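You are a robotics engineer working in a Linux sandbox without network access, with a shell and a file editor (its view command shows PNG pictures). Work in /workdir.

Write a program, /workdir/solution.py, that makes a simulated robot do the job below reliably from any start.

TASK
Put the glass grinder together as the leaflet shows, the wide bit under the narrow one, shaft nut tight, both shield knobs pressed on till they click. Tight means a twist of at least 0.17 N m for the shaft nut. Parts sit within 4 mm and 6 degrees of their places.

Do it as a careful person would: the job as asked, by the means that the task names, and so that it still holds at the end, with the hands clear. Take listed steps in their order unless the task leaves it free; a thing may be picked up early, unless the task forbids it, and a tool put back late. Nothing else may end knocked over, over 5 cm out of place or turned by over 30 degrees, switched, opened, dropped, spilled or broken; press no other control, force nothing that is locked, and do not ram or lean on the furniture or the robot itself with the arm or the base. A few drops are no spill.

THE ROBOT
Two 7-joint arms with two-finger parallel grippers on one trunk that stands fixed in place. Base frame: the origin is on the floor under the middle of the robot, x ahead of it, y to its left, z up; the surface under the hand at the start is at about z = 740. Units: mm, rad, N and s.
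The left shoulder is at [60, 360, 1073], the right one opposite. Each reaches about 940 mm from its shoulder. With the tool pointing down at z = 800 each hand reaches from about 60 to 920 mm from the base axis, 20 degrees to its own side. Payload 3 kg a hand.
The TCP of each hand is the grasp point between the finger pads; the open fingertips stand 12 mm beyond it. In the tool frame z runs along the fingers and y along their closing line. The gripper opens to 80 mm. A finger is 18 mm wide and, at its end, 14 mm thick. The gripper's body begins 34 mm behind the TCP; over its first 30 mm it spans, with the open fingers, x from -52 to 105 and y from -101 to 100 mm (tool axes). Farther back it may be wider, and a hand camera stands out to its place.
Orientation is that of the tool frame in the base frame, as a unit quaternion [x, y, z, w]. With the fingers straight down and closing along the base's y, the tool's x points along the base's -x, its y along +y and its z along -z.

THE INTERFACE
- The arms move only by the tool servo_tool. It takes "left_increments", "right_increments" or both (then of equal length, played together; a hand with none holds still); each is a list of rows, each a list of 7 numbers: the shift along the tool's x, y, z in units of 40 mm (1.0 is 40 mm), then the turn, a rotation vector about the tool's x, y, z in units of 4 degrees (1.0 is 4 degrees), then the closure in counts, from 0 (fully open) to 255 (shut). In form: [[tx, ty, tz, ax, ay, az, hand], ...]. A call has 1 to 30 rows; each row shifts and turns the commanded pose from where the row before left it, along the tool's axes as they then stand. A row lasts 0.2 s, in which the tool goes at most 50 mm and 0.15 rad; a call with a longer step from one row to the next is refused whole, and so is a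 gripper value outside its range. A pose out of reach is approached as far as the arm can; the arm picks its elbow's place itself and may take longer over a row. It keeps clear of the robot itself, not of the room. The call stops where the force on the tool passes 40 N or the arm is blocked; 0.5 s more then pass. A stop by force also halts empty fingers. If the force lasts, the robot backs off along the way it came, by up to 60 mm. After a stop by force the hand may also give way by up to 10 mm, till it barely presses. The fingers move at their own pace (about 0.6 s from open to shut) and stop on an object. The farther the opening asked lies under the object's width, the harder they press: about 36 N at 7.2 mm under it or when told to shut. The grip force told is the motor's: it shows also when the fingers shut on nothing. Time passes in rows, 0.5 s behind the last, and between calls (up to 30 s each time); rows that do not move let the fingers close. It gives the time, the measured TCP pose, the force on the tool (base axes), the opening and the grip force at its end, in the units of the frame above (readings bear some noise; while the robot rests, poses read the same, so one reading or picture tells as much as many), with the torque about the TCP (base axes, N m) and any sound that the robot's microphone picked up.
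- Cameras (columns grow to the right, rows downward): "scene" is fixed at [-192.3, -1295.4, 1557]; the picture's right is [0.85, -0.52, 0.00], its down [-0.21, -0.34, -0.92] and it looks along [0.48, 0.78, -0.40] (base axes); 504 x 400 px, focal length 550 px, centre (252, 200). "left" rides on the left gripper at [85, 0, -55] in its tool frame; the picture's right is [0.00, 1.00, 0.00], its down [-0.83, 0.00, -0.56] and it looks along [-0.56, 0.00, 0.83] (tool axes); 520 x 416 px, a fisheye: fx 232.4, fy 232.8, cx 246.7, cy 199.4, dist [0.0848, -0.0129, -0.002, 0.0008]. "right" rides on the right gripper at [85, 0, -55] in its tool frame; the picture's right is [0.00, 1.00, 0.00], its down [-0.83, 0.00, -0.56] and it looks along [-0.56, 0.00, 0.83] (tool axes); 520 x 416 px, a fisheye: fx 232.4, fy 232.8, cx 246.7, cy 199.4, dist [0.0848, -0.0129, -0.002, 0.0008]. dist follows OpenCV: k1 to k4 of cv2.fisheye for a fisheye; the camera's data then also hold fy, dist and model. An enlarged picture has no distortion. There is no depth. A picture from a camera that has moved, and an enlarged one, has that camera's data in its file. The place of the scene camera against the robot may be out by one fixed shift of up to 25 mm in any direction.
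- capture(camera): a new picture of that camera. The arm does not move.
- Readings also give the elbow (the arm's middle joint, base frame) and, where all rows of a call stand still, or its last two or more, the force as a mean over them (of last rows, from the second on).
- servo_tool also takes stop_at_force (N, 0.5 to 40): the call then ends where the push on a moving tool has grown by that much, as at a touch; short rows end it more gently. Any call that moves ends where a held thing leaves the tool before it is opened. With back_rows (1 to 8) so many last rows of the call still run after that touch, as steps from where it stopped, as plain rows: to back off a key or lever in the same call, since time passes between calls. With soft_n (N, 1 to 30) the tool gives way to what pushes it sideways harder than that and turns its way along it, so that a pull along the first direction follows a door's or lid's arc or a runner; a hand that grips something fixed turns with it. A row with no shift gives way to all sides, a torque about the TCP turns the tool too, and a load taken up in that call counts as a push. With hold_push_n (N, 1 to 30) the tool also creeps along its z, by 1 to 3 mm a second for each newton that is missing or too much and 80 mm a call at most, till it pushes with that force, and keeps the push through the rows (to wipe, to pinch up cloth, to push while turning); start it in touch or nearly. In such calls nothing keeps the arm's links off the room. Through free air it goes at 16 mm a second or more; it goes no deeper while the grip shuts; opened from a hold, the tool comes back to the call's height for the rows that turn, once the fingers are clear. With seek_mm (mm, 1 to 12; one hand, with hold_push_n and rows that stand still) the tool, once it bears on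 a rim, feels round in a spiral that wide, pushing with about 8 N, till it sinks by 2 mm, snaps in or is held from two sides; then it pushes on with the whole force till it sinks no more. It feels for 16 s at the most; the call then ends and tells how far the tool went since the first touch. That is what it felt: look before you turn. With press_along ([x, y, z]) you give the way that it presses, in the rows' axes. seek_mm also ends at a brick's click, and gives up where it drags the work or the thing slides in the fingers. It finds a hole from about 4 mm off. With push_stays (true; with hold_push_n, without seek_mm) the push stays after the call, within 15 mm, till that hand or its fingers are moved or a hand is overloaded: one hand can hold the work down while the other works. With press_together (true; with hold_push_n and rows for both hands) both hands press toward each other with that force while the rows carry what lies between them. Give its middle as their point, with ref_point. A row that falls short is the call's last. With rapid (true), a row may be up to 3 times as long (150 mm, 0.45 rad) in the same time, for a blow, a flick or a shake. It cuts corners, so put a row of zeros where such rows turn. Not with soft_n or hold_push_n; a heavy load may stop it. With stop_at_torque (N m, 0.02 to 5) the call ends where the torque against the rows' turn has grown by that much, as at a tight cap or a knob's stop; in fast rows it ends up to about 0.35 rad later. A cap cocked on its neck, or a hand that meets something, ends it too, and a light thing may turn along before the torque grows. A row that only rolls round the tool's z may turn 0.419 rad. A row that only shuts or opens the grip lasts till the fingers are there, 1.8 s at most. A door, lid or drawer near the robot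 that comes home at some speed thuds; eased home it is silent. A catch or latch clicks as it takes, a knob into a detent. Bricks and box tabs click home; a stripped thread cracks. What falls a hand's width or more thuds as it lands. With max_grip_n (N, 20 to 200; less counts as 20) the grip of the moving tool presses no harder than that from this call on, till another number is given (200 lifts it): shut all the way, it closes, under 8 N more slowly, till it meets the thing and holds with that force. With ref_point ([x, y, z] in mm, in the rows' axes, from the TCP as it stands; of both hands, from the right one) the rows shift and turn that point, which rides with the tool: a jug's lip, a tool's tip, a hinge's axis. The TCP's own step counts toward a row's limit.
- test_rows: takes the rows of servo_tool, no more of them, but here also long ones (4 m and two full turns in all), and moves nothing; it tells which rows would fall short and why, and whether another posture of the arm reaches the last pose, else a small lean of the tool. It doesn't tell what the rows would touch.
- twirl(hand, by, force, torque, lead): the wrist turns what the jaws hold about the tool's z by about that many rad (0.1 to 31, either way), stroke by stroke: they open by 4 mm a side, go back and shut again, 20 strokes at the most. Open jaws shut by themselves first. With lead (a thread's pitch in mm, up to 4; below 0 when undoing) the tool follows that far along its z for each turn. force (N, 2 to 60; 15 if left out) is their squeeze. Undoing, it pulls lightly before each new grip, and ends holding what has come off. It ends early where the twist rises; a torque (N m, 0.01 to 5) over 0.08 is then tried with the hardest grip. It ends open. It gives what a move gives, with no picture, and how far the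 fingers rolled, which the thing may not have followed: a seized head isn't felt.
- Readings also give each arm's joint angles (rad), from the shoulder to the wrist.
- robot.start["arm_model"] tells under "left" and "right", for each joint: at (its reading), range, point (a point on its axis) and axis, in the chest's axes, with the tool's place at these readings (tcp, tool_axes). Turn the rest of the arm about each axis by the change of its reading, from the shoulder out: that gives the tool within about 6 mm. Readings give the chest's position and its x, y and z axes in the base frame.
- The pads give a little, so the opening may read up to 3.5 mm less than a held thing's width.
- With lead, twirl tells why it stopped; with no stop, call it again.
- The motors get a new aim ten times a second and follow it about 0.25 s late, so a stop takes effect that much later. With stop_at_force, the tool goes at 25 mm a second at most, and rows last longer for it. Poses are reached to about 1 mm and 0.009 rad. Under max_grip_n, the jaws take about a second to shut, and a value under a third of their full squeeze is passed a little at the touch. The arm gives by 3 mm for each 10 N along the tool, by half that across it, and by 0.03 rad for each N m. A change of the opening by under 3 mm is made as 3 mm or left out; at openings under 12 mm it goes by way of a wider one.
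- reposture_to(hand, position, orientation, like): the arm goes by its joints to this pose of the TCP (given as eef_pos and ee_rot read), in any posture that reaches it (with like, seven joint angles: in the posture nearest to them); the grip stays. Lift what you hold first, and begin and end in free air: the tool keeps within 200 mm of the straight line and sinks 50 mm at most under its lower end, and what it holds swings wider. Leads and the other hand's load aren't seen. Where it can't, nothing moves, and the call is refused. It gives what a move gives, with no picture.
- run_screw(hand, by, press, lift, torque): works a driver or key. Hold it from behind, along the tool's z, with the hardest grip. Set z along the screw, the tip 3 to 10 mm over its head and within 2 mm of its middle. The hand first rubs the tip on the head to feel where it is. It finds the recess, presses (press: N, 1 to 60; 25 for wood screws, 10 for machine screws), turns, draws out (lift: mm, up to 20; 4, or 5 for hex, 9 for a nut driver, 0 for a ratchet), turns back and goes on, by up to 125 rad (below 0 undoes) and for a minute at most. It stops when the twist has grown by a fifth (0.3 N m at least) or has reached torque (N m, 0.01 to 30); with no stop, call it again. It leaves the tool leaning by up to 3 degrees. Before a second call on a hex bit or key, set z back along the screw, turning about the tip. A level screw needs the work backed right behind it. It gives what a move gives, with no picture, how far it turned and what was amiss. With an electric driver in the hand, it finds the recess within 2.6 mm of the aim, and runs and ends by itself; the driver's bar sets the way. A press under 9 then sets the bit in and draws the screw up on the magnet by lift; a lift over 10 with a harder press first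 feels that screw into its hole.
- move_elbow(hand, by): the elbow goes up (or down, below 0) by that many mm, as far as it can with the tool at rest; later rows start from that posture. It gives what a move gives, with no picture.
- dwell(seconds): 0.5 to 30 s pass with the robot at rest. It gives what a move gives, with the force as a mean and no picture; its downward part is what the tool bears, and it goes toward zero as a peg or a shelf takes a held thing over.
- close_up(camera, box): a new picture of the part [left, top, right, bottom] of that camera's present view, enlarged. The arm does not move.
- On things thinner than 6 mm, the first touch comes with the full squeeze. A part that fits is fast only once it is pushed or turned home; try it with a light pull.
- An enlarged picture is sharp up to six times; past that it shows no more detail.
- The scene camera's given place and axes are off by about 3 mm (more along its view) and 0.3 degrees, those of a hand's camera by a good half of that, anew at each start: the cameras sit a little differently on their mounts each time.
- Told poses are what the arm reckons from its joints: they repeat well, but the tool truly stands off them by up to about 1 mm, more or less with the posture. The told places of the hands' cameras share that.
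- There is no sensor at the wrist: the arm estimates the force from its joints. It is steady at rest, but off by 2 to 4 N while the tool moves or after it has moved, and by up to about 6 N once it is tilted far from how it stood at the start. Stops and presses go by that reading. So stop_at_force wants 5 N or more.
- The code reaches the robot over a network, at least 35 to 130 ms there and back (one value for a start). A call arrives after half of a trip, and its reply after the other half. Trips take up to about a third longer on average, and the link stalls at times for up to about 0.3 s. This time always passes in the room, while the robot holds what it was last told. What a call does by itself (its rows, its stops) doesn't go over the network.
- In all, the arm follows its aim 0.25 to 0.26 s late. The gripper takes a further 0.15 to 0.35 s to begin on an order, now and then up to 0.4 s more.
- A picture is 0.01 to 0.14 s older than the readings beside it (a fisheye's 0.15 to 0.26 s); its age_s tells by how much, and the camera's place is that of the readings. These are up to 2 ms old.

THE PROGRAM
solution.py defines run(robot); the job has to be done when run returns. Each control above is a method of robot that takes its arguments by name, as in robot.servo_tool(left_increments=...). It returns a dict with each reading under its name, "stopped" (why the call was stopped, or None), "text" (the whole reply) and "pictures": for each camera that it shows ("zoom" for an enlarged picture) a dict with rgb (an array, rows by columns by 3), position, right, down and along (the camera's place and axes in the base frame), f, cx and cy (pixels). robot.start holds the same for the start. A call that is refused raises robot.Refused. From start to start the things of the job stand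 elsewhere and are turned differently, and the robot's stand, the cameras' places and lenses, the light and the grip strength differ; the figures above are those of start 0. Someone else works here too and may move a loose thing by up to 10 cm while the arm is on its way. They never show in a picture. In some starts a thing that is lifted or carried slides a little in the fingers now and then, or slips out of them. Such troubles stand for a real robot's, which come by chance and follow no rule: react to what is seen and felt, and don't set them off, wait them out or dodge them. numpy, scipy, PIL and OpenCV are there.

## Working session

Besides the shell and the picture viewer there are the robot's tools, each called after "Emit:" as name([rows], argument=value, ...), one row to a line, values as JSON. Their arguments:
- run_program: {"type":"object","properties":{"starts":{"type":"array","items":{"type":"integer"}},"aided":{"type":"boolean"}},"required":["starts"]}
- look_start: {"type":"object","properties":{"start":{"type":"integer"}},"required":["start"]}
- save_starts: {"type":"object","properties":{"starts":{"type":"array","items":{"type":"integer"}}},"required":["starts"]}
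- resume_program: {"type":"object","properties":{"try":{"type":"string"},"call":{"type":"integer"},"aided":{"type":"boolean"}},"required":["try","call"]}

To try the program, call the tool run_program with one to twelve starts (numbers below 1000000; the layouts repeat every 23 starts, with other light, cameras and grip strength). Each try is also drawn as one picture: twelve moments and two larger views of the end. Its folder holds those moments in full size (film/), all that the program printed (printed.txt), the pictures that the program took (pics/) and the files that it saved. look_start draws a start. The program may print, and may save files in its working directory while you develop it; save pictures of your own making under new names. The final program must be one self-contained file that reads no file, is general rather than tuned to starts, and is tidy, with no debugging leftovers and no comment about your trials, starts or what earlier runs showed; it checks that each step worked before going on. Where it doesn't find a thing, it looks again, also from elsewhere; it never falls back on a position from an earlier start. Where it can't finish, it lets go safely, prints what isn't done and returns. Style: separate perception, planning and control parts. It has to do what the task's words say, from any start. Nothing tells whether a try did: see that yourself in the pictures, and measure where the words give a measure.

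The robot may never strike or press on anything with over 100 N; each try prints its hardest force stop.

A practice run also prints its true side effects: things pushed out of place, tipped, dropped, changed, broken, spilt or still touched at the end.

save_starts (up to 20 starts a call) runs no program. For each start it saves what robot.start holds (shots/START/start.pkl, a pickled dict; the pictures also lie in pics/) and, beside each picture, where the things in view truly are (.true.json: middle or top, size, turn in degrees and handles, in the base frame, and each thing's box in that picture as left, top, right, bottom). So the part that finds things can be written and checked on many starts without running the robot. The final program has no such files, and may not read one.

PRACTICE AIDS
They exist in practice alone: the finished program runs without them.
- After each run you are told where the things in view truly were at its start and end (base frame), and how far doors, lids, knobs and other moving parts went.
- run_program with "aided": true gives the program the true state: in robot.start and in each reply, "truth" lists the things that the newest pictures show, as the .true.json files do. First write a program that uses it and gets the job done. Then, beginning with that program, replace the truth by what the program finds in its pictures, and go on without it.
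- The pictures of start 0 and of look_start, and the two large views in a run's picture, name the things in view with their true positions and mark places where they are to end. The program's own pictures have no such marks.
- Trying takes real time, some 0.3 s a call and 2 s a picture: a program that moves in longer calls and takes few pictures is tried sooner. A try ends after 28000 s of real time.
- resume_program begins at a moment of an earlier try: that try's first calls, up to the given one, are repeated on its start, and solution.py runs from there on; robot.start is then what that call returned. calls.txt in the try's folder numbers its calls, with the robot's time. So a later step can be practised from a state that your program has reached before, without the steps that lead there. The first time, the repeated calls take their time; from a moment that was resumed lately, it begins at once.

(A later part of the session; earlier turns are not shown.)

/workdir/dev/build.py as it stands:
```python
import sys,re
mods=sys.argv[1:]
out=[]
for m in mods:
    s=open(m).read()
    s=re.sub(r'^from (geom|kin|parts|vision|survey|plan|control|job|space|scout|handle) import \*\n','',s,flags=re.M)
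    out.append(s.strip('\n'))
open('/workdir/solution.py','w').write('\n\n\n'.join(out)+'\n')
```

```bash
cd /workdir; ls; ls dev src; wc -l src/*.py; cat dev/mk.sh; cat dev/e5.py; cat dev/log.py
```

```text
dev
lay.py
lay2.py
pics
runs
shots
solution.py
src
start0
dev:
ba.py
ba2.py
build.py
chk.py
crop.py
d2.py
data.py
e1.py
e2.py
e3.py
e4.py
e5.py
e6.py
e7.py
e8.py
e9.py
fit1.py
fit2.py
geom_old.py
last.sh
lg.sh
lib0.py
lib1.py
log.py
mk.sh
mont.py
pa.sh
pm.py
pmodels.py
res.sh
sh.sh
sim.py
sub.py
t10.py
t11.py
t12.py
t13.py
t14.py
t15.py
t16.py
t17.py
t18.py
t19.py
t2.py
t20.py
t21.py
t22.py
t23.py
t24.py
t25.py
t26.py
t27.py
t28.py
t3.py
t4.py
t5.py
t6.py
t7.py
t8.py
t9.py
t_kin.py
tmap.py
tri.py

src:
control.py
geom.py
handle.py
job.py
kin.py
parts.py
plan.py
scout.py
space.py
survey.py
vision.py
   189 src/control.py
   317 src/geom.py
   130 src/handle.py
   342 src/job.py
   139 src/kin.py
   309 src/parts.py
   454 src/plan.py
   187 src/scout.py
   174 src/space.py
   211 src/survey.py
   371 src/vision.py
  2823 total
#!/bin/sh
# usage: mk.sh extra dev files
cd /workdir/dev
M=""
for m in geom parts vision survey kin space plan control scout handle job; do [ -f ../src/$m.py ] && M="$M ../src/$m.py"; done
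python3 build.py $M "$@" && python3 -c "import ast;ast.parse(open('/workdir/solution.py').read())" && wc -l /workdir/solution.py
RESUME=None
def run(robot):
    try:
        w=resumed(robot,*RESUME) if RESUME else Job(robot)
        if not RESUME: w.persist('survey',w.survey)
        if not RESUME or w.at=='CC': w.persist('clear',w.clear_the_way)
        for step in w.steps:
            if not w.do(step):
                log('FAILED',step.name);dump_job(w,'failed%02d_%d.pkl'%(w.steps.index(step),DEV['calls']));break
        w.persist('leave',w.leave)
        log('not done:',[s.name for s in w.steps if not w.is_done(s)]);dump_job(w,'end.pkl')
    except Exception: log(traceback.format_exc());print('EXC',traceback.format_exc()[-300:])
    log('END cpu %.0f real %.0f mem %d'%(time.process_time(),time.time()-DEV['t0'],resource.getrusage(0).ru_maxrss/1000))
import pickle,time,traceback,sys
np.set_printoptions(precision=2,suppress=True,linewidth=200)
TK={'grinder housing':HOUSING,'shaft seal':SEAL,'wide grinding bit':WIDE_BIT,'narrow grinding bit':NARROW_BIT,'wick sponge':SPONGE,'filler block':FILLER,'straight fence':FENCE,'wide splash guard':WIDE_GUARD,'narrow splash guard':NARROW_GUARD,'work grid':GRID,'eye shield':SHIELD,'water tray':TRAY,'shield post':POST}
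DEV={'n':0,'calls':0,'t0':time.time(),'log':open('log.txt','w'),'truth':[],'clock':0,'w':None}
def log(*a):
    print('[%d c%d t%.0f]'%(DEV['n'],DEV['calls'],DEV['clock']),*a,file=DEV['log']);DEV['log'].flush()
def truth_err(kind,pose):
    c=carry(pose,kind.shape.centre)
    ts=[t for t in DEV['truth'] if TK.get(t['name']) is kind]
    if not ts: return ''
    t=min(ts,key=lambda t:length(c-t['centre']))
    return 'err %s tr(yaw %s tilt %s)'%((c-t['centre']).round(1),t.get('yaw'),t.get('tilt'))
def desc(kind,pose):
    return '%s %s yaw %.1f tilt %.1f %s'%(kind.name,carry(pose,kind.shape.centre).round(1),heading(pose[:3,0]),angle_between(pose[:3,2],Z),truth_err(kind,pose))
_call=Link.call
def call(self,name,**k):
    DEV['calls']+=1
    if time.time()-DEV['t0']>DEV.get('cap',5000) or DEV.get('mish',0)>DEV.get('most',12): raise RuntimeError('dev cap')
    r=_call(self,name,**k)
    DEV['clock']=self.readings.get('clock',0)
    if r.get('truth') and name=='close_up': DEV['truth']=r['truth'] if isinstance(r['truth'],list) else r['truth']['things']
    if name not in ('close_up','dwell') and (name!='reposture_to' or r.get('stopped')):
        opts={a:b for a,b in k.items() if 'increments' not in a}
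        h=k.get('hand') or ('left' if 'left_increments' in k else 'right')
        extra=[l for l in r['text'].split('\n') if not l.startswith(('left_','right_','chest','clock','left joints','right joints'))]
        if set(opts)-{'stop_at_force'} or r.get('stopped') or extra:
            log('  ',name,h,opts,self.readings[h+'_eef_pos'],'F',self.readings[h+'_ft_force'],'w',self.readings[h+'_grip_width'],self.readings[h+'_finger_force'],'|'.join(extra)[:420])
    return r
Link.call=call
_pic=Arm.picture
def picture(self,box):
    v=_pic(self,box);v.n=DEV['n']
    p=self.link.readings['pictures']['zoom']
    w=DEV['w']
    pickle.dump(dict(pic={k:(cv2.imencode('.png',x)[1] if k=='rgb' else x) for k,x in p.items()},pos=self.reading('eef_pos'),opening=self.opening,hand=self.name,mount=self.camera.mount,gain=self.camera.gain,truth=DEV['truth'],
        things=[(t.kind.name,t.pose) for t in w.scene.things],hold=[(a.name,a.load.kind.name,a.hold) for a in w.arms if a.load],call=DEV['calls']),open('v%03d.pkl'%DEV['n'],'wb'))
    DEV['n']+=1
    return v
Arm.picture=picture
def wrap(cls,name,after):
    f=getattr(cls,name) if not isinstance(cls,dict) else cls[name]
    def g(*a,**k):
        t=time.process_time();r=f(*a,**k);after(r,time.process_time()-t,*a);return r
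    if isinstance(cls,dict): cls[name]=g
    else: setattr(cls,name,g)
_init=Scout.__init__
def init(self,robot):
    _init(self,robot);DEV['w']=self
    pickle.dump(dict({k:v for k,v in robot.start.items() if k!='pictures'},cams={h:{k:v for k,v in robot.start['pictures'][h].items() if k!='rgb'} for h in ('left','right')}),open('start.pkl','wb'))
Scout.__init__=init
def dump_scene(w,name):
    pickle.dump(dict(things=[(t.kind.name,t.pose) for t in w.scene.things],high=w.scene.high,mounts=[a.camera.mount for a in w.arms],gains=[a.camera.gain for a in w.arms]),open(name,'wb'))
wrap(Scout,'examine',lambda r,dt,*a:log('examine',desc(r[0].kind,r[0].pose),'score %.2f'%r[1],'%.1fs'%dt))
wrap(Scout,'find',lambda r,dt,s,k,*a:r or log('NOT FOUND',k.name))
import resource
wrap(Scout,'survey',lambda r,dt,w:(dump_scene(w,'scene.pkl'),log('survey done cpu %.0f real %.0f'%(dt,time.time()-DEV['t0']))))
wrap(Arm,'calibrate',lambda r,dt,a:log('calib',a.camera.mount[:3,3]-NOMINAL_MOUNT[:3,3]))
wrap(Scout,'measure_housing',lambda r,dt,w,m:log('housing',desc(HOUSING,m[0].pose)))
wrap(Scout,'measure_loads',lambda r,dt,w,m:[log('load',desc(t.kind,t.pose)) for t in m[1:]])

def dump_state(w,name,**k):
    pickle.dump(dict(things=[(t.kind.name,t.pose) for t in w.scene.things],high=w.scene.high,mounts=[a.camera.mount for a in w.arms],
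      readings={a:b for a,b in w.link.readings.items() if a not in ('pictures','truth')},loads=[(w.scene.things.index(a.load),a.hold) if a.load else None for a in w.arms],**k),open(name,'wb'))
def _fp(r,dt,arm,target,space):
    if r is None:
        n='nopath%d.pkl'%DEV['calls'];dump_state(DEV['w'],n,arm=arm.name,target=target);log('NO PATH',n,arm.name,target[:3,3],'%.1fs'%dt)
    elif dt>3: log('slow path %.1f'%dt)
wrap(globals(),'find_path',_fp)
_mi=Mishap.__init__
def mi(self,*a): Exception.__init__(self,*a);log('MISHAP',*a);DEV['mish']=DEV.get('mish',0)+1
Mishap.__init__=mi

def dump_job(w,name):
    dump_state(w,name,gains=[a.camera.gain for a in w.arms],closures=[a.closure for a in w.arms],secured=[w.steps.index(s) for s in w.secured],
       placed=[(w.steps.index(s),w.scene.things.index(t)) for s,t in w.placed.items()],calls=DEV['calls'],n=DEV['n'])
def resumed(robot,folder,name):
    d=pickle.load(open(folder+'/'+name,'rb'))
    st=pickle.load(open(folder+'/start.pkl','rb'));st.update(d['readings'])
    st.update({k:v for k,v in robot.start.items() if k!='pictures'})
    class R:
        start=st
        def __getattr__(s,n): return getattr(robot,n)
    st['pictures']={h:dict(p,rgb=np.zeros((416,520,3))) for h,p in st['cams'].items()}
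    w=Job(R());KN={k.name:k for k in globals().values() if isinstance(k,Kind)}
    for k,T in d['things']: w.scene.add(KN[k],T)
    w.secured={w.steps[s] for s in d.get('secured',[s for s,t in d['placed']])}
    w.scene.high=d['high'];stand_walls(w.scene)
    for t in w.scene.of_kind(LEAFLET): w.scene.fixtures.append(leaflet_stand(t))
    for a,m,g,c in zip(w.arms,d['mounts'],d['gains'],d['closures']): a.camera.mount,a.camera.gain,a.closure=m,g,c
    for s,t in d['placed']: w.placed[w.steps[s]]=w.scene.things[t]
    for s,t in w.placed.items():
        if 'secured' not in d: t.pose=w.housing.pose@s.seat
    DEV['calls']=d['calls'];DEV['n']=d['n'];w.at=name[5:7]
    return w
def rel(w,pose):
    T=inverse(w.housing.pose)@pose
    return 'inH %s'%(T[:3,3].round(1),)
def tl(tool): 
    l,y=lean_and_yaw(tool);return '%s yaw %.0f lean %.0f'%(tool[:3,3].round(),y,np.degrees(length(l)))
def before(cls,name,fn):
    f=getattr(cls,name)
    def g(*a,**k): fn(*a);return f(*a,**k)
    setattr(cls,name,g)
def _do(w,step):
    if w.is_done(step): return
    n='state%02d_%d.pkl'%(w.steps.index(step),DEV['calls']);dump_job(w,n);log('=====',step.name,n,'cpu %.0f real %.0f'%(time.process_time(),time.time()-DEV['t0']))
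before(Job,'do',_do)
before(Job,'clear_the_way',lambda w:(dump_job(w,'stateCC_%d.pkl'%DEV['calls']),log('===== clear')))
wrap(globals(),'plan_room',lambda r,dt,arms,th,*a:log('room for',th.kind.name,r and (r[0][0].kind.name,r[2],[t.kind.name for t in r[3]]),'%.1fs'%dt))
wrap(globals(),'plan_route',lambda r,dt,arms,th,*a:(r is None or sys._getframe(3).f_code.co_name!='first_stranded') and log('route',th.kind.name,th.centre.round(),r and ('%.1f'%r.cost,r.pick.arm.name,tl(r.pick.tool),'rest '+tl(r.rest.tool) if r.rest else 'handover' if r.take else 'drag '+tl(r.drag.tool) if r.drag else 'direct '+tl(r.place.tool)),'%.1fs'%dt))
wrap(globals(),'plan_regrip',lambda r,dt,*a:log('regrip',r and (r.arm.name,tl(r.tool)),'%.1fs'%dt))
wrap(globals(),'find_seated',lambda r,dt,step,seat,views,*a:log('   SEATED',np.round(DEV['w'].offset(step,r[0]),1),'s %.2f'%r[1],true_offset(DEV['w'],step),[v.n for v in views]))
def true_offset(w,step):
    hs=[t for t in DEV['truth'] if t['name']=='grinder housing'];ts=[t for t in DEV['truth'] if TK.get(t['name']) is step.kind]
    if not hs or not ts: return ''
    H=flat_pose(*hs[0]['centre'],heading(w.housing.pose[:3,0]))@shift(*-HOUSING.shape.centre);c=carry(H@step.seat,step.kind.shape.centre)
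    t=min(ts,key=lambda t:length(c-t['centre']));return 'TRUE off %s tilt %s'%((t['centre']-c).round(),t['tilt'])
def dv(a,b,c): return (deviation(a,b,c)*[1,1,1,57.3,57.3,57.3]).round(1)
wrap(globals(),'refit',lambda r,dt,k,p,views,*a:log('   refit',desc(k,r[0]),'d',dv(r[0],p,k.shape.centre),'s %.2f'%r[1],[v.n for v in views]) if sys._getframe(2).f_code.co_name not in ('find_held','find_seated','measure_loads','find_near') else None)
wrap(globals(),'find_held',lambda r,dt,k,wd,hold,views,*a:log('   held',k.name,'d(tool)',dv(inverse(views[0].tool)@r[0],hold,k.shape.centre),truth_err(k,r[0]),'s %.2f'%r[1],[v.n for v in views],'%.1fs'%dt))
wrap(Job,'refit_assembly',lambda r,dt,w,views,start,*a:log('   assembly d',dv(w.housing.pose,start,HOUSING.shape.centre),truth_err(HOUSING,w.housing.pose),'s %.2f'%r,[v.n for v in views],'%.1fs'%dt))
wrap(Handler,'lower',lambda r,dt,*a:log('   lowered, left %.1f'%r))
before(Arm,'check_grip',lambda a:log('   grip',a.opening,a.reading('finger_force')))
wrap(globals(),'find_near',lambda r,dt,k,p,views,*a:log('   near',desc(k,r[0]),'d',dv(r[0],p,k.shape.centre),'s %.2f'%r[1],[v.n for v in views]))
```

```bash
cd /workdir; cat src/job.py
```

```text
from handle import *

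# ======================================================================
# CONTROL: the job, step by step
# ======================================================================

TRIES = 9
LIGHT_PUSH = 15.0
TWIST = 0.25
PITCH = 1.25


class Job(Handler):
    """Puts the grinder together. placed holds the parts that are in or on their seats, secured the steps felt to hold."""

    def __init__(self, robot):
        super().__init__(robot)
        self.steps, self.placed, self.secured, self.shunned = leaflet_steps(), {}, set(), []
        self.slid, self.reserved, self.vetted, self.sought = [], [], set(), set()

    @property
    def housing(self):
        return self.scene.of_kind(HOUSING)[0]

    def seat_of(self, step):
        """Where a step's part belongs, going by the housing and by the parts that take it."""
        home = self.housing.pose
        mates = [(mate, place) for mate, place in step.mates if mate in self.placed]
        if not mates:
            return home @ step.seat
        planned = np.array([(*place, step.seat[2, 3] + step.entry) for _, place in mates])
        actual = np.array([carry(inverse(home) @ self.placed[mate].pose @ inverse(mate.seat), point)
                           for (mate, _), point in zip(mates, planned)])
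        swing = heading(actual[-1] - actual[0]) - heading(planned[-1] - planned[0])
        return home @ shift(*actual.mean(0)[:2]) @ turn(Z, swing) @ shift(*-planned.mean(0)[:2]) @ step.seat

    def above(self, step, height):
        return moved(self.seat_of(step), Z * height)

    def offset(self, step, pose):
        """How far a pose of a step's part is beside its seat, above it, and turned against it."""
        seat = self.seat_of(step)
        way = carry(pose, step.kind.shape.centre) - carry(seat, step.kind.shape.centre)
        return length(way[:2]), way[2], step.kind.gap(pose, seat)[1]

    def refit_assembly(self, views, start, trust):
        """Fits the housing, with all that is on it, to pictures; tells how well they agree."""
        refit_group(self.scene, [self.housing, *self.placed.values()], views, start, trust)
        return agreement(HOUSING, self.housing.pose, views, self.scene.bodies(self.housing))

    def refit_mates(self, step, views):
        """Measures how the parts that take a step's part stand within the play of their own seats."""
        for mate in {mate for mate, _ in step.mates if mate in self.placed}:
            thing, lean = self.placed[mate], 1.0 if mate.kind is POST else 0.05
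            trust = belief((0.4, 0.4, 0.1), (lean, lean, 0.3), pivot=-thing.kind.shape.centre)
            thing.pose, _ = refit(thing.kind, thing.pose, views, self.scene.bodies(thing), trust)

    def route_for(self, step, thing, bodies=None):
        """The route of a thing to a step's seat, or to a free spot if there is no step."""
        bodies = bodies or self.obstacles(thing)
        spot = find_free_spot(self.arms, Space(bodies + self.reserved))
        return plan_route(self.arms, thing, step, step and self.above(step, step.short), Space(bodies), spot, self.shunned)

    def slidable(self):
        """The groups of things that can be slid aside, each with its handle and the directions in which it can go."""
        all_round = [(levelled(self.housing.pose, 0) @ turn(Z, yaw))[:3, 0] for yaw in range(0, 360, 18)]
        groups = [([self.housing, *self.placed.values()], self.housing, all_round)]
        rack = self.scene.of_kind(RACK) + self.loose(WIDE_GUARD) + self.loose(NARROW_GUARD)
        if len(rack) == 1 + len(LOADS[RACK]):
            groups.append((rack, rack[2], [side * unit(rack[0].pose[:3, 1] * (1, 1, 0)) for side in SIDES]))
        return groups

    def loose(self, kind):
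        return [thing for thing in self.scene.of_kind(kind) if thing not in self.placed.values()]

    def held(self):
        return next((arm.load for arm in self.arms if arm.load), None)

    def advance(self, thing, route):
        """Does the next leg of a route."""
        if route.drag:
            self.drag(thing, route.pick, route.drag)
        elif route.pick.arm.load is None:
            self.shunned.append(route.pick.tool)
            self.fetch(thing, route.pick)
        elif route.rest:
            self.vetted.add(self.set_down(route.pick.arm, route.rest))
        else:
            self.hand_over(route.give, route.take)

    def set_aside(self, thing):
        """Moves a small thing, held or not, to a free place."""
        while thing in self.scene.things:
            route = self.route_for(None, thing)
            if route is None:
                raise Mishap(f"no hand can move the {thing.kind.name}")
            self.advance(thing, route)

    def make_room(self, thing):
        """Slides a large neighbour away from a thing that no hand can get at."""
        plan = plan_room(self.arms, thing, self.slidable(), self.scene)
        if plan is None:
            self.vetted.add(thing)
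            raise Mishap(f"no hand can get at the {thing.kind.name}")
        group, handle, way, in_the_way = plan
        self.reserved += displaced(group, 0) + displaced(group, way)
        for other in in_the_way:
            self.set_aside(other)
        self.slid.append((group[0].kind, group[0].centre))
        self.slide(group, handle, way)

    def bring_out(self, thing):
        """Gets a hemmed-in thing within the hands' reach."""
        if not self.held() and self.route_for(None, thing) is None:
            self.make_room(thing)
        if thing.kind.can_be_set_down:
            self.set_aside(thing)

    def slide_back(self):
        """Undoes the last slide that made room."""
        kind, home = self.slid[-1]
        for group, handle, _ in self.slidable():
            if group[0].kind is kind and length(home - group[0].centre) > 8:
                self.slide(group, handle, (home - group[0].centre) * (1, 1, 0))
        self.slid.pop()
        self.reserved = self.reserved if self.slid else []

    def first_stranded(self):
        """The first small part that no hand could bring to its seat when its turn comes, or None."""
        seats = {}
        for step in self.steps:
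            for thing in [thing for thing in self.loose(step.kind) if thing not in seats and step not in self.placed][:1]:
                if thing.kind.can_be_set_down and thing not in self.vetted:
                    bodies = [(other.kind.shape, seats.get(other, other.pose)) for other in self.scene.things if other is not thing]
                    if self.route_for(step, thing, self.scene.fixtures + bodies) is None:
                        return thing
                    self.vetted.add(thing)
                seats[thing] = self.seat_of(step)
        return None

    def clear_the_way(self):
        """Finds what is missing, and brings out what the growing assembly would shut in."""
        for kind in LOOSE_KINDS:
            if len(self.scene.of_kind(kind)) < LOOSE_KINDS.count(kind) and kind not in self.sought:
                self.sought.add(kind)
                self.look_for(kind)
                self.sought.remove(kind)
        while thing := self.held() or self.first_stranded():
            self.bring_out(thing)
        while self.slid:
            self.slide_back()
        return True

    def take_up(self, step):
        """Gets a step's part into a hand that can seat it; returns the stance in which it can."""
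        for _ in range(12):
            things = [self.held()] if self.held() else self.loose(step.kind)
            routes = [(route, thing) for thing in things if thing.kind is step.kind and (route := self.route_for(step, thing))]
            route, thing = min(routes, key=lambda pair: pair[0].cost, default=(None, things[0]))
            if route is None:
                self.bring_out(thing)
            elif route.place and route.pick.arm.load:
                return route.place
            else:
                self.advance(thing, route)
        raise Mishap(f"the {step.name} does not come to lie as needed")

    def line_up(self, stance, step):
        """Brings a hand's load right over its seat, going by sight."""
        arm, shape, space = stance.arm, step.kind.shape, Space(self.obstacles())
        arm.hold = inverse(stance.tool) @ self.above(step, step.short)
        height = next(height for height in itertools.count(step.entry + 30, 10)
                      if space.room(shape, self.above(step, height), 10) >= 10)
        self.go(arm, withdrawn(arm, arm.bearing(self.seat_of(step)), Z * height))
        wide = arm.views(carry(self.housing.pose, HOUSING.shape.corners))
        self.refit_assembly(wide, levelled(self.housing.pose, TABLE), belief((2, 2, 1), (0.3, 0.3, 0.5)))
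        self.check_hold(arm)
        arm.slide(withdrawn(arm, arm.bearing(self.seat_of(step)), Z * height))
        if arm.feel(arm.bearing(self.above(step, step.entry + 5)), TOUCH, 5.0):
            raise Mishap(f"the {step.name} met something on its way down")
        close = arm.views(np.vstack([carry(pose, shape.corners) for pose in (self.above(step, step.entry - 10), arm.load.pose)]))
        self.check_hold(arm, close)
        self.refit_assembly(wide + close, self.housing.pose, belief((0.7, 0.7, 0.5), (0.15, 0.15, 0.2)))
        self.refit_mates(step, wide + close)
        arm.aim(arm.bearing(self.above(step, step.entry + 2.5)))

    def insert(self, arm, step, short):
        """Lets the load down till it is short mm above its seat; where it catches, feels for the way and pushes."""
        if step.push > LIGHT_PUSH:
            arm.set_opening(0)
        left = self.lower(arm, self.above(step, short))
        for _ in range(5):
            if left < 3 and (step in self.secured or not step.clicks):
                break
            self.push(arm, step, seek_mm=3)
            before, left = left, self.offset(step, arm.load.pose)[1] - short
            if before - left < 1.5:
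                break
        if 1.2 < left < 3 or left < 3 and step.clicks and step not in self.secured:
            self.push(arm, step)

    def push(self, arm, step, **options):
        reply = arm.press(step.push, [arm.pose] * (2 if options else 8), **options)
        if step.clicks and "click" in reply["text"]:
            self.secured.add(step)

    def screw_down(self, arm, step):
        """Starts the load on its thread and turns it till it is tight."""
        thing = arm.load
        if self.offset(step, thing.pose)[1] > step.entry and self.lower(arm, self.above(step, step.entry - 4)) > 5:
            self.push(arm, step, seek_mm=3)
        arm.load = None
        self.placed[step] = thing
        for _ in range(5):
            stopped = arm.act("twirl", hand=arm.name, by=31, force=15, torque=TWIST, lead=PITCH)["stopped"]
            if "rose to the torque" in str(stopped):
                self.secured.add(step)
                break
        thing.pose = self.seat_of(step)

    def drive(self, arm, step, short):
        """Puts the load, which is lined up, into its seat and lets it go."""
        thing = arm.load
        if step.screwed:
            self.screw_down(arm, step)
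        else:
            self.insert(arm, step, short)
            if self.offset(step, thing.pose)[1] > step.entry - 2.5:
                raise Mishap(f"the {step.name} does not go into its seat")
        self.placed[step] = thing
        self.let_go(arm)
        self.inspect(step, arm.views(carry(thing.pose, thing.kind.shape.corners)))

    def drive_on(self, step):
        """Takes a new hold of a part that stands proud of its seat, and drives it on."""
        thing = self.placed[step]
        stance = plan_regrip(self.arms, step, self.seat_of(step), Space(self.obstacles(thing)))
        if stance is None:
            raise Mishap(f"no hand can get at the {step.name}")
        height = self.offset(step, thing.pose)[1]
        thing.pose = self.above(step, height)
        stance.tool = moved(stance.tool, Z * height)
        self.take_hold(thing, stance)
        del self.placed[step]
        self.drive(stance.arm, step, 0.0)

    def inspect(self, step, views):
        """Measures how far a placed part is above its seat; it is lost if it is not there at all."""
        thing = self.placed[step]
        for _ in range(2):
            pose, score = find_seated(step, self.seat_of(step), views, self.scene.bodies(thing))
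            beside, height, angle = self.offset(step, pose)
            if score > DOUBTFUL and beside < 3.5 and angle < (5 if height < 3 else 20):
                thing.pose = pose if height > 2.5 else self.seat_of(step)
                return
            views = self.look_at(thing.centre, 15 + 1.1 * thing.kind.shape.radius, 2, thing, earlier=views)
        raise Loss(thing, "in its seat")

    def is_done(self, step):
        return (step in self.placed and self.offset(step, self.placed[step].pose)[1] < 1
                and (step in self.secured or not (step.screwed or step.clicks)))

    def forget(self, thing, may_stand):
        super().forget(thing, may_stand)
        self.placed = {step: part for step, part in self.placed.items() if part is not thing}
        self.secured &= set(self.placed)

    def recover(self):
        """Draws the hands up from whatever they have met."""
        for arm in self.arms:
            if arm.pose[2, 3] < 1020:
                with contextlib.suppress(Mishap):
                    arm.servo(straight(arm.pose, withdrawn(arm, arm.pose, Z * 40), 5.0), stop_at_force=30)

    def attempt(self, step):
        """Works on a step; tells whether it is done."""
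        for kind in list(self.lost):
            self.look_for(kind)
        if self.is_done(step):
            while self.slid:
                self.slide_back()
            return True
        if step in self.placed:
            self.drive_on(step)
        elif self.loose(step.kind):
            stance = self.take_up(step)
            self.line_up(stance, step)
            self.drive(stance.arm, step, step.short)
        else:
            self.look_for(step.kind)
        return False

    def persist(self, name, work):
        """Does some work till it tells that it is done, over again after mishaps; tells whether it got done."""
        self.shunned = []
        for _ in range(TRIES):
            try:
                if work():
                    return True
            except Mishap as mishap:
                print(f"{name}: {mishap}")
                if isinstance(mishap, Loss):
                    self.forget(mishap.thing, mishap.may_stand)
                self.recover()
        return False

    def do(self, step):
        return self.persist(step.name, lambda: self.attempt(step)) or self.is_done(step)

    def put_down(self, arm):
        """Leaves a hand's load on a free part of the table."""
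        spot = find_free_spot(self.arms, Space(self.obstacles()))
        tool = moved(arm.pose, spot - arm.load.centre)
        corners = np.vstack([carry(tool @ arm.hold, arm.load.kind.shape.corners), carry(tool, hand_shape(80).corners)])
        tool = moved(tool, Z * (TABLE - corners[:, 2].min()))
        self.go(arm, moved(tool, Z * 40))
        arm.feel(moved(tool, -Z * 3), TOUCH, 3.0)
        self.let_go(arm)

    def leave(self):
        """Empties the hands and draws them clear."""
        for arm in self.arms:
            if arm.load:
                self.put_down(arm)
        for arm in self.arms:
            self.park(arm)
        return True

    def assemble(self):
        """Does the steps in their order as far as it can; returns those that are not done."""
        if self.persist("survey", self.survey):
            self.persist("clearing the way", self.clear_the_way)
            for step in self.steps:
                if not self.do(step):
                    break
        self.persist("leaving", self.leave)
        return [step for step in self.steps if not self.is_done(step)]


def run(robot):
    undone = Job(robot).assemble()
    print("Not done: " + ", ".join(step.name for step in undone) if undone else "The grinder is put together.")
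```

```bash
cd /workdir; cat src/handle.py src/scout.py src/control.py
```

```text
from scout import *

# ======================================================================
# CONTROL: picking up, setting down and handing over
# ======================================================================

TOUCH = 7.0
DRAGGING = 10.0
SLIDING = 28.0
STAND_OFF = 50.0


class Handler(Scout):
    """Takes parts up and passes them on, and checks each move by sight and by feel."""

    def fetch(self, thing, stance):
        """Picks a thing up and lifts it clear."""
        self.take_hold(thing, stance)
        self.lift(stance.arm)

    def take_hold(self, thing, stance):
        arm, grasp, kind = stance.arm, stance.grasp, thing.kind
        own, out = inverse(thing.pose) @ stance.tool, way_out(stance.tool)
        self.go(arm, withdrawn(arm, stance.tool, out * STAND_OFF))
        arm.set_opening(stance.opening)
        self.confirm(thing, arm.views(carry(thing.pose, kind.shape.corners)))
        tool = thing.pose @ own
        arm.slide(moved(tool, out * 25))
        if arm.feel(tool, TOUCH, 4.0):
            raise Mishap(f"the fingers met something on their way to the {kind.name}")
        arm.aim(tool)
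        arm.grip(thing, grasp, inverse(grasp.pose))

    def confirm(self, thing, views):
        """Fits a standing thing's pose anew; it counts as lost if it is not there any more."""
        pose, score = find_near(thing.kind, thing.pose, views, self.scene.bodies(thing), patch(3, 1.2, X, Y))
        if score < DOUBTFUL or thing.kind.gap(pose, thing.pose)[0] > 4:
            raise Loss(thing, "where it was")
        thing.pose = pose

    def lift(self, arm):
        """Draws the load out of whatever it stands in."""
        space, (shape, pose) = Space(self.obstacles()), arm.load.body
        rise = next((rise for rise in (22, 35, 50, 65) if space.room(shape, moved(pose, Z * rise), 2.0) > 0), 80)
        if arm.feel(withdrawn(arm, arm.pose, Z * rise), 15.0, 5.0):
            raise Mishap(f"the {arm.load.kind.name} is caught")
        arm.slide(withdrawn(arm, arm.pose, Z * 25))
        self.check_hold(arm)

    def check_hold(self, arm, views=None):
        """Measures how the load sits in the fingers, and whether it is there at all."""
        arm.check_grip()
        thing, kind = arm.load, arm.load.kind
        views = views or arm.views(carry(thing.pose, kind.shape.corners))
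        pose, score = find_held(kind, arm.grasp.width, arm.hold, views, self.scene.bodies(thing))
        arm.hold, thing.pose = inverse(views[0].tool) @ pose, pose
        return score

    def lower(self, arm, pose):
        """Lets the load down to a pose; tells how far above it the load met something."""
        tool = arm.bearing(pose)
        if arm.pose[2, 3] > tool[2, 3] + 14 and arm.feel(moved(tool, Z * 10), TOUCH, 4.0):
            return arm.pose[2, 3] - tool[2, 3]
        arm.feel(moved(tool, -Z * 1.5), TOUCH, 1.5)
        return arm.pose[2, 3] - tool[2, 3]

    def let_go(self, arm):
        """Opens the fingers and draws them clear."""
        arm.release()
        out = way_out(arm.pose)
        arm.slide(withdrawn(arm, arm.pose, out * STAND_OFF), 10.0)

    def set_down(self, arm, stance):
        """Puts the load on the table, and looks how it has come to rest; returns it."""
        thing, pose = arm.load, stance.part
        self.go(arm, arm.bearing(moved(pose, Z * 35)))
        self.check_hold(arm)
        arm.aim(arm.bearing(moved(pose, Z * 8)))
        self.lower(arm, pose)
        self.let_go(arm)
        self.forget(thing, may_stand=True)
        return self.look_for(thing.kind)

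    def slide(self, group, handle, way):
        """Takes a group of things by one of them, slides it along the table, and measures it anew."""
        stance = plan_slide(self.arms, group, handle, way, self.obstacles(*group))
        if stance is None:
            raise Mishap(f"no hand can slide the {group[0].kind.name}")
        arm, poses = stance.arm, [thing.pose for thing in group]
        self.take_hold(handle, stance)
        arm.load, start = None, arm.pose
        arm.feel(moved(start, way), SLIDING, 5.0)
        for thing, pose in zip(group, poses):
            thing.pose = moved(pose, (arm.pose - start)[:3, 3] * (1, 1, 0))
        self.let_go(arm)
        (self.measure_loads if group[0].kind in LOADS else self.measure_housing)(group)

    def drag(self, thing, start, end):
        """Draws a flat thing along the table under the fingertips."""
        arm = start.arm
        self.go(arm, withdrawn(arm, start.tool, Z * STAND_OFF))
        arm.set_opening(start.grasp.opening)
        self.confirm(thing, arm.views(carry(thing.pose, thing.kind.shape.corners)))
        arm.slide(moved(start.tool, Z * 10))
        arm.feel(moved(start.tool, -Z * (HOVER + 5)), TOUCH, 2.0)
        touch, way = arm.pose, end.tool[:3, 3] - start.tool[:3, 3]
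        arm.press(DRAGGING, [touch] * 4 + straight(touch, moved(touch, way), 6.0))
        thing.pose = moved(thing.pose, (arm.pose[:3, 3] - touch[:3, 3]) * (1, 1, 0))
        arm.servo(straight(arm.pose, moved(arm.pose, Z * STAND_OFF), 8.0))
        self.confirm(thing, arm.views(carry(thing.pose, thing.kind.shape.corners)))

    def hand_over(self, give, take):
        """Passes the load of one hand to the other."""
        giver, taker, thing = give.arm, take.arm, give.arm.load
        self.go(giver, give.tool)
        self.check_hold(giver)
        own = take.grasp.pose
        self.travel(taker, thing.pose @ own @ shift(0, 0, -65))
        taker.set_opening(take.grasp.opening + 6)
        views = taker.views(carry(thing.pose, thing.kind.shape.corners))
        blockers = [*self.scene.bodies(thing), (hand_shape(round(giver.opening)), giver.pose)]
        pose, _ = refit(thing.kind, thing.pose, views, blockers, belief((1.5, 1.5, 1.5), (0.7, 0.7, 0.7)))
        taker.slide(pose @ own @ shift(0, 0, -30))
        if taker.feel(pose @ own, TOUCH, 4.0):
            raise Mishap(f"the hands met over the {thing.kind.name}")
        taker.aim(pose @ own)
        taker.grip(thing, take.grasp, inverse(own))
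        giver.release()
        giver.slide(giver.pose @ shift(0, 0, -65), 10.0)
        self.check_hold(taker)
from control import *

# ======================================================================
# CONTROL: getting about, and looking for things
# ======================================================================

OVERVIEW_HEIGHT = 1085.0
OVERVIEW_BOX = [115, 5, 379, 269]
# Places and yaws from which the hands see the whole table between them, in the order of a tour.
OVERVIEWS = {"right": [(465, -330, 0), (465, -100, 0), (625, 20, 0), (625, -210, 0), (765, -330, 0), (750, -100, 0),
                       (750, -100, 180), (765, -330, 180), (600, -400, 90)],
             "left": [(465, 380, 0), (465, 130, 0), (625, 250, 0), (640, 520, 50), (720, 520, 10), (765, 380, 0),
                      (750, 130, 0), (750, 130, -180), (765, 380, -180)]}
LOOSE_KINDS = [TRAY, SHIELD, GRID, GRID, FENCE, SEAL, FILLER, SPONGE, WIDE_BIT, NARROW_BIT, NUT, KNOB, KNOB]


class Scout:
    """Moves the hands among the things, and keeps track of where these are."""

    def __init__(self, robot):
        self.link = Link(robot)
        self.arms = [Arm(self.link, "left", 1), Arm(self.link, "right", -1)]
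        self.scene, self.lost, self.ghosts = Scene(), {}, {}

    def other(self, arm):
        return self.arms[arm is self.arms[0]]

    def obstacles(self, *left_out):
        held = [arm.load for arm in self.arms]
        return self.scene.fixtures + self.scene.bodies(*left_out, *held) + list(self.ghosts.values())

    def travel(self, arm, target, *left_out):
        other = self.other(arm)
        bodies = self.obstacles(*left_out) + arm_bodies(other, other.pose, other.joints, other.opening)
        bodies += [other.load.body] if other.load else []
        path = find_path(arm, target, Space(bodies))
        if path is None:
            raise Mishap(f"the {arm.name} arm finds no way")
        over, down = path
        arm.follow(over)
        if sum(map(len, over)) > 3:
            arm.unwind()
        arm.follow([down])

    def park(self, arm):
        if gap(arm.pose, parking_pose(arm))[0] > 20:
            self.travel(arm, parking_pose(arm))

    def go(self, arm, target, *left_out):
        """Takes a hand to a pose, with the other one out of the way."""
        self.park(self.other(arm))
        self.travel(arm, target, *left_out)

    def overview(self, near=None, within=np.inf, swing=0):
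        """Wide pictures of the table, or of its part around a point."""
        views = []
        for arm in self.arms[::-1]:
            for x, y, yaw in OVERVIEWS[arm.name]:
                if near is None or length(near[:2] - (x, y) - 40 * turn(Z, yaw)[:2, 0]) < within:
                    with contextlib.suppress(Mishap):
                        self.go(arm, tool_pose((x, y, OVERVIEW_HEIGHT), yaw - swing * arm.side))
                        views.append(arm.picture(OVERVIEW_BOX))
        return views

    def look_at(self, centre, radius, count, *left_out, earlier=(), arms=None):
        """Close pictures of a ball from so many sides."""
        views, eyes, stands = [], [view.eye for view in earlier], 0
        while stands < count and len(eyes) < len(earlier) + count + 2:
            arm, tool = find_viewpoint(arms or self.arms, centre, radius, Space(self.obstacles()),
                                       self.scene.bodies(*left_out), eyes)
            if arm is None:
                break
            eyes.append(carry(tool, arm.camera.mount[:3, 3]))
            with contextlib.suppress(Mishap):
                self.go(arm, tool)
                views += arm.views(centre + ring(8) * radius)
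                stands += 1
        if not views:
            raise Mishap("no hand can get a look there")
        return views

    def examine(self, kind, centre, within):
        """Looks closely for a thing within some distance of a point; returns it, and how well the pictures agree."""
        radius = 1.15 * kind.shape.radius + within
        views = self.look_at(centre, radius, 2)
        pose, score = find_lying(self.scene, kind, centre, within, views)
        if 0.25 < score < SURE:
            views += self.look_at(carry(pose, kind.shape.centre), radius, 1, earlier=views)
            pose, score = max(find_lying(self.scene, kind, centre, within, views),
                              find_tumbled(self.scene, kind, pose, views), key=lambda found: found[1])
        return Thing(kind, pose), score * (not collides(self.scene, kind, pose, 3.5))

    def find(self, kind, views, floors):
        """A thing that wide pictures hint at and close ones bear out, or None."""
        rise = min(np.ptp(kind.shape.bounds, axis=0)) * (0.2 if kind.bears else 0.5)
        best, best_score = None, LIKELY
        for pose, _ in itertools.islice(find_candidates(self.scene, kind, views, rise, floors), 4):
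            with contextlib.suppress(Mishap):
                thing, score = self.examine(kind, carry(pose, kind.shape.centre), 10)
                if score > best_score:
                    best, best_score = thing, score
            if best_score > SURE:
                break
        return best

    def find_fixture(self, kind, views, rise):
        """The pose of one of the large things that the others stand around or in."""
        pose, score = next(find_candidates(self.scene, kind, views, rise), (None, 0.0))
        if score < 0.2:
            raise Mishap(f"the {kind.name} is not to be seen")
        return pose

    def find_holder(self, holder, colour, rise, views):
        """Adds a holder to the scene, and what stands in it; returns them all."""
        pose = levelled(self.find_fixture(loaded(holder, colour), views, rise), TABLE)
        return [self.scene.add(holder, pose)] + [self.scene.add(kind, pose @ shift(*at)) for kind, at in LOADS[holder]]

    def measure_housing(self, members):
        """Fits the housing to close pictures, along with the parts that ride on it."""
        housing, *riders = members
        views = self.look_at(housing.centre, 150, 3, *members)
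        guesses = [levelled(housing.pose, TABLE) @ turn(Z, yaw) for yaw in sorted(np.arange(-9, 10, 1.5), key=abs)]
        pose, _ = search(HOUSING, guesses, patch(12, 1.5, X, Y), views, self.scene.bodies(housing), 1.5, LEVEL, 3)
        refit_group(self.scene, members, views, pose, LEVEL)

    def measure_loads(self, members):
        """Fits a holder to close pictures, and then each of the things that stand in it."""
        holder, *loads = members
        views = self.look_at(holder.centre + 30 * Z, 0.8 * holder.kind.shape.radius + 25, 3, *members)
        for thing, (_, at) in zip(loads, LOADS[holder.kind]):
            thing.pose = holder.pose @ shift(*at)
        pose, _ = search(loaded(holder.kind, "wood"), [holder.pose @ turn(Z, yaw) for yaw in (0, -2, 2, -4, 4)],
                         patch(8, 1.5, X, Y), views, self.scene.bodies(*members), 1.5, LEVEL, 3)
        refit_group(self.scene, members, views, pose, LEVEL)
        for thing in loads:
            offsets = patch(8, 1.2, thing.pose[:3, 0]) if thing.kind.wobble > 1 else patch(1.2, 1.2, X, Y)
            thing.pose, _ = find_near(thing.kind, thing.pose, views, self.scene.bodies(thing), offsets)

    def forget(self, thing, may_stand):
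        """Takes a thing off the scene; if it may yet stand where it was, the hands keep clear of that place."""
        self.scene.things.remove(thing)
        self.lost[thing.kind] = thing.centre
        if may_stand:
            self.ghosts[thing.kind] = thing.body

    def sightings(self, kind):
        """Looks for a missing thing where it was last, around there, all over the table, and then from other sides."""
        near = self.lost.get(kind)
        if near is not None:
            near[2] = min(near[2], self.scene.floors(near[None])[0] + kind.shape.radius)
            with contextlib.suppress(Mishap):
                thing, score = self.examine(kind, near, 22)
                yield thing if score > SURE - 0.1 else None
        for within, swing in ((230, 0), (np.inf, 0), (np.inf, 70))[near is None:]:
            views = self.overview(near, within, swing)
            yield views and self.find(kind, views, [thing for thing in self.scene.things if thing.kind.bears])

    def look_for(self, kind):
        """Puts a missing thing back on the scene."""
        thing = next(filter(None, self.sightings(kind)), None)
        if thing is None:
            raise Mishap(f"the {kind.name} is nowhere to be seen")
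        self.scene.things.append(thing)
        self.lost.pop(kind, None)
        self.ghosts.pop(kind, None)
        return thing

    def survey(self):
        """Finds the cameras' true places on the hands, the table's bounds and the whole kit."""
        for arm in self.arms:
            arm.calibrate()
        scene = self.scene = Scene()
        views = self.overview()
        for arm in self.arms:
            arm.camera.balance([view for view in views if view.camera is arm.camera])
        find_walls(scene, views)
        pose, score = find_leaflet(scene, views)
        if score > 0.2:
            scene.fixtures.append(leaflet_stand(scene.add(LEAFLET, pose)))
        housing = scene.add(HOUSING, self.find_fixture(HOUSING, views, DECK))
        board, rack = (self.find_holder(*holder, views) for holder in ((BOARD, "wood", 14), (RACK, "yellow", 50)))
        self.measure_housing([housing])
        self.measure_loads(board)
        self.measure_loads(rack)
        for kind in LOOSE_KINDS:
            scene.things += filter(None, [self.find(kind, views, board[:1] if kind.shape.radius < 60 else ())])
        return True
from plan import *

# ======================================================================
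# CONTROL: one arm
# ======================================================================

WIDEST = 80.1
MOST_ROWS = 30
SQUASH = 8.0


class Mishap(Exception):
    """Something did not go as planned; the step is to be tried anew."""


class Loss(Mishap):
    """A thing is not where it was thought to be."""

    def __init__(self, thing, place, may_stand=True):
        super().__init__(f"the {thing.kind.name} is not {place}")
        self.thing, self.may_stand = thing, may_stand


class Link:
    """The robot's interface and its newest readings."""

    def __init__(self, robot):
        self.robot, self.readings = robot, dict(robot.start)
        self.is_settled = True

    def call(self, name, **arguments):
        try:
            reply = getattr(self.robot, name)(**arguments)
        except self.robot.Refused as refusal:
            raise Mishap(f"{name} was refused: {refusal}")
        self.readings.update(reply)
        self.is_settled = name in ("dwell", "close_up")
        return reply

    def settle(self):
        if not self.is_settled:
            self.call("dwell", seconds=0.5)


def eased(start, leg):
    """The same way from a start pose, begun and ended gently."""
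    poses, rows = [start, *leg], np.arange(len(leg) + 2)
    speeds = np.minimum(np.minimum(rows + 1, len(rows) - rows), 3)
    marks = np.cumsum(speeds) / speeds.sum() * len(leg) - 1e-9
    return [between(poses[int(mark)], poses[int(mark) + 1], mark % 1) for mark in marks]


class Arm:
    """An arm with its hand and its camera. load is the thing it holds, hold that thing's pose in the tool's frame."""

    def __init__(self, link, name, side):
        self.link, self.name, self.side = link, name, side
        self.kinematics = Kinematics(link.readings, name)
        self.camera = Camera(link.readings["pictures"][name])
        self.closure = 0.0
        self.load = self.hold = self.grasp = None

    def reading(self, name):
        return np.array(self.link.readings[f"{self.name}_{name}"], float)

    @property
    def pose(self):
        return frame(Rotation.from_quat(self.reading("ee_rot")).as_matrix(), self.reading("eef_pos"))

    @property
    def joints(self):
        return self.reading("joint angles")

    @property
    def opening(self):
        return float(self.reading("grip_width"))

    def bearing(self, pose):
        """The hand's pose that gives its load a pose."""
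        return pose @ inverse(self.hold)

    def act(self, name, **arguments):
        reply = self.link.call(name, **arguments)
        if self.load:
            self.load.pose = self.pose @ self.hold
            if "left the tool" in str(reply["stopped"]):
                self.link.settle()
                self.check_grip()
                raise Mishap(f"the {self.load.kind.name} has slipped")
        return reply

    def servo(self, poses, **options):
        """One row to each pose."""
        rows, last = [], self.pose
        for pose in poses:
            step, last = inverse(last) @ pose, pose
            rows.append([*map(float, step[:3, 3] / 40), *map(float, np.degrees(rotvec(step[:3, :3])) / 4), self.closure])
        return self.act("servo_tool", **{f"{self.name}_increments": rows}, **options)

    def unwind(self):
        """Brings an elbow that has strayed back over the shoulder; the hand stays where it is."""
        (upright,), (spare,) = self.kinematics.solve([self.pose])
        strayed, pose = self.joints, self.pose
        count = math.floor(abs(strayed[2]) / 0.3) if spare > 0.1 else 0
        for joints in np.linspace(strayed, upright, count + 1)[1:]:
            with contextlib.suppress(Mishap):
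                self.act("reposture_to", hand=self.name, position=pose[:3, 3].tolist(), like=joints.tolist(),
                         orientation=Rotation.from_matrix(pose[:3, :3]).as_quat().tolist())

    def follow(self, legs):
        """Goes along legs of poses through free air."""
        calls, last = [[]], self.pose
        for leg in legs:
            if not leg or len(leg) == 1 and max(gap(last, leg[0])) < 0.05:
                continue
            for part in np.array_split(leg, math.ceil(len(leg) / (MOST_ROWS - 2))):
                poses, last = eased(last, part), part[-1]
                calls += [[]] if len(calls[-1]) + len(poses) > MOST_ROWS else []
                calls[-1] += poses
        for poses in filter(None, calls):
            stopped = self.servo(poses)["stopped"]
            distance, angle = gap(self.pose, poses[-1])
            if stopped or distance > 12 or angle > 5:
                raise Mishap(f"the {self.name} arm did not get through: {stopped or 'out of reach'}")

    def slide(self, target, step=20.0):
        self.follow([straight(self.pose, target, step)])

    def aim(self, target):
        """Goes to a pose close by, and works off what the joints' friction leaves."""
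        self.slide(target, 8.0)
        for _ in range(3):
            self.link.settle()
            distance, angle = gap(self.pose, target)
            if distance < 0.45 and angle < 0.35:
                break
            self.servo([between(self.pose, target, 0.6)])

    def feel(self, target, force, step):
        """Goes straight to a target in rows of step mm unless something resists; tells whether it did."""
        poses = straight(self.pose, target, step, 2.0)
        for first in range(0, len(poses), MOST_ROWS):
            if self.servo(poses[first:first + MOST_ROWS], stop_at_force=force)["stopped"]:
                return True
        return False

    def press(self, force, poses, **options):
        """Pushes straight down with a force while it goes through some poses; returns the reply."""
        return self.servo(poses, hold_push_n=force, press_along=(-self.pose[2, :3]).tolist(), **options)

    def set_opening(self, opening, **options):
        self.closure = float(np.clip(255 * (1 - opening / WIDEST), 0, 255))
        self.servo([self.pose], **options)

    def grip(self, thing, grasp, hold):
        """Shuts the fingers on a thing, which then has the given pose in the tool's frame."""
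        self.set_opening(max(grasp.width - thing.kind.squeeze, 0))
        self.load, self.grasp, self.hold = thing, grasp, hold
        self.check_grip()

    def check_grip(self):
        is_slack = self.reading("finger_force") < 1.0
        if is_slack or not -SQUASH < self.opening - self.grasp.width < 2.0 or self.opening < 0.4:
            thing = self.load
            self.release()
            raise Loss(thing, "in the fingers", may_stand=False)

    def release(self):
        self.load = None
        self.set_opening(self.grasp.opening)

    def picture(self, box):
        self.link.settle()
        picture = self.link.call("close_up", camera=self.name, box=box)["pictures"]["zoom"]
        return View(picture, self.reading("eef_pos"), self.opening, self.camera)

    def calibrate(self):
        """Finds the camera's true place on the tool from pictures of the pads."""
        shifts = []
        for opening in (70, 50, 30):
            self.set_opening(opening)
            shifts.append(camera_shift(self.views(carry(self.pose, pads_shapes(opening)[0].corners))[0]))
        self.camera.mount = moved(self.camera.mount, np.median(shifts, axis=0))
        self.set_opening(60)

    def views(self, points):
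        """Enlarged pictures that show some points."""
        self.link.settle()
        return [self.picture(box) for box in self.camera.boxes(self.pose, points)]
```

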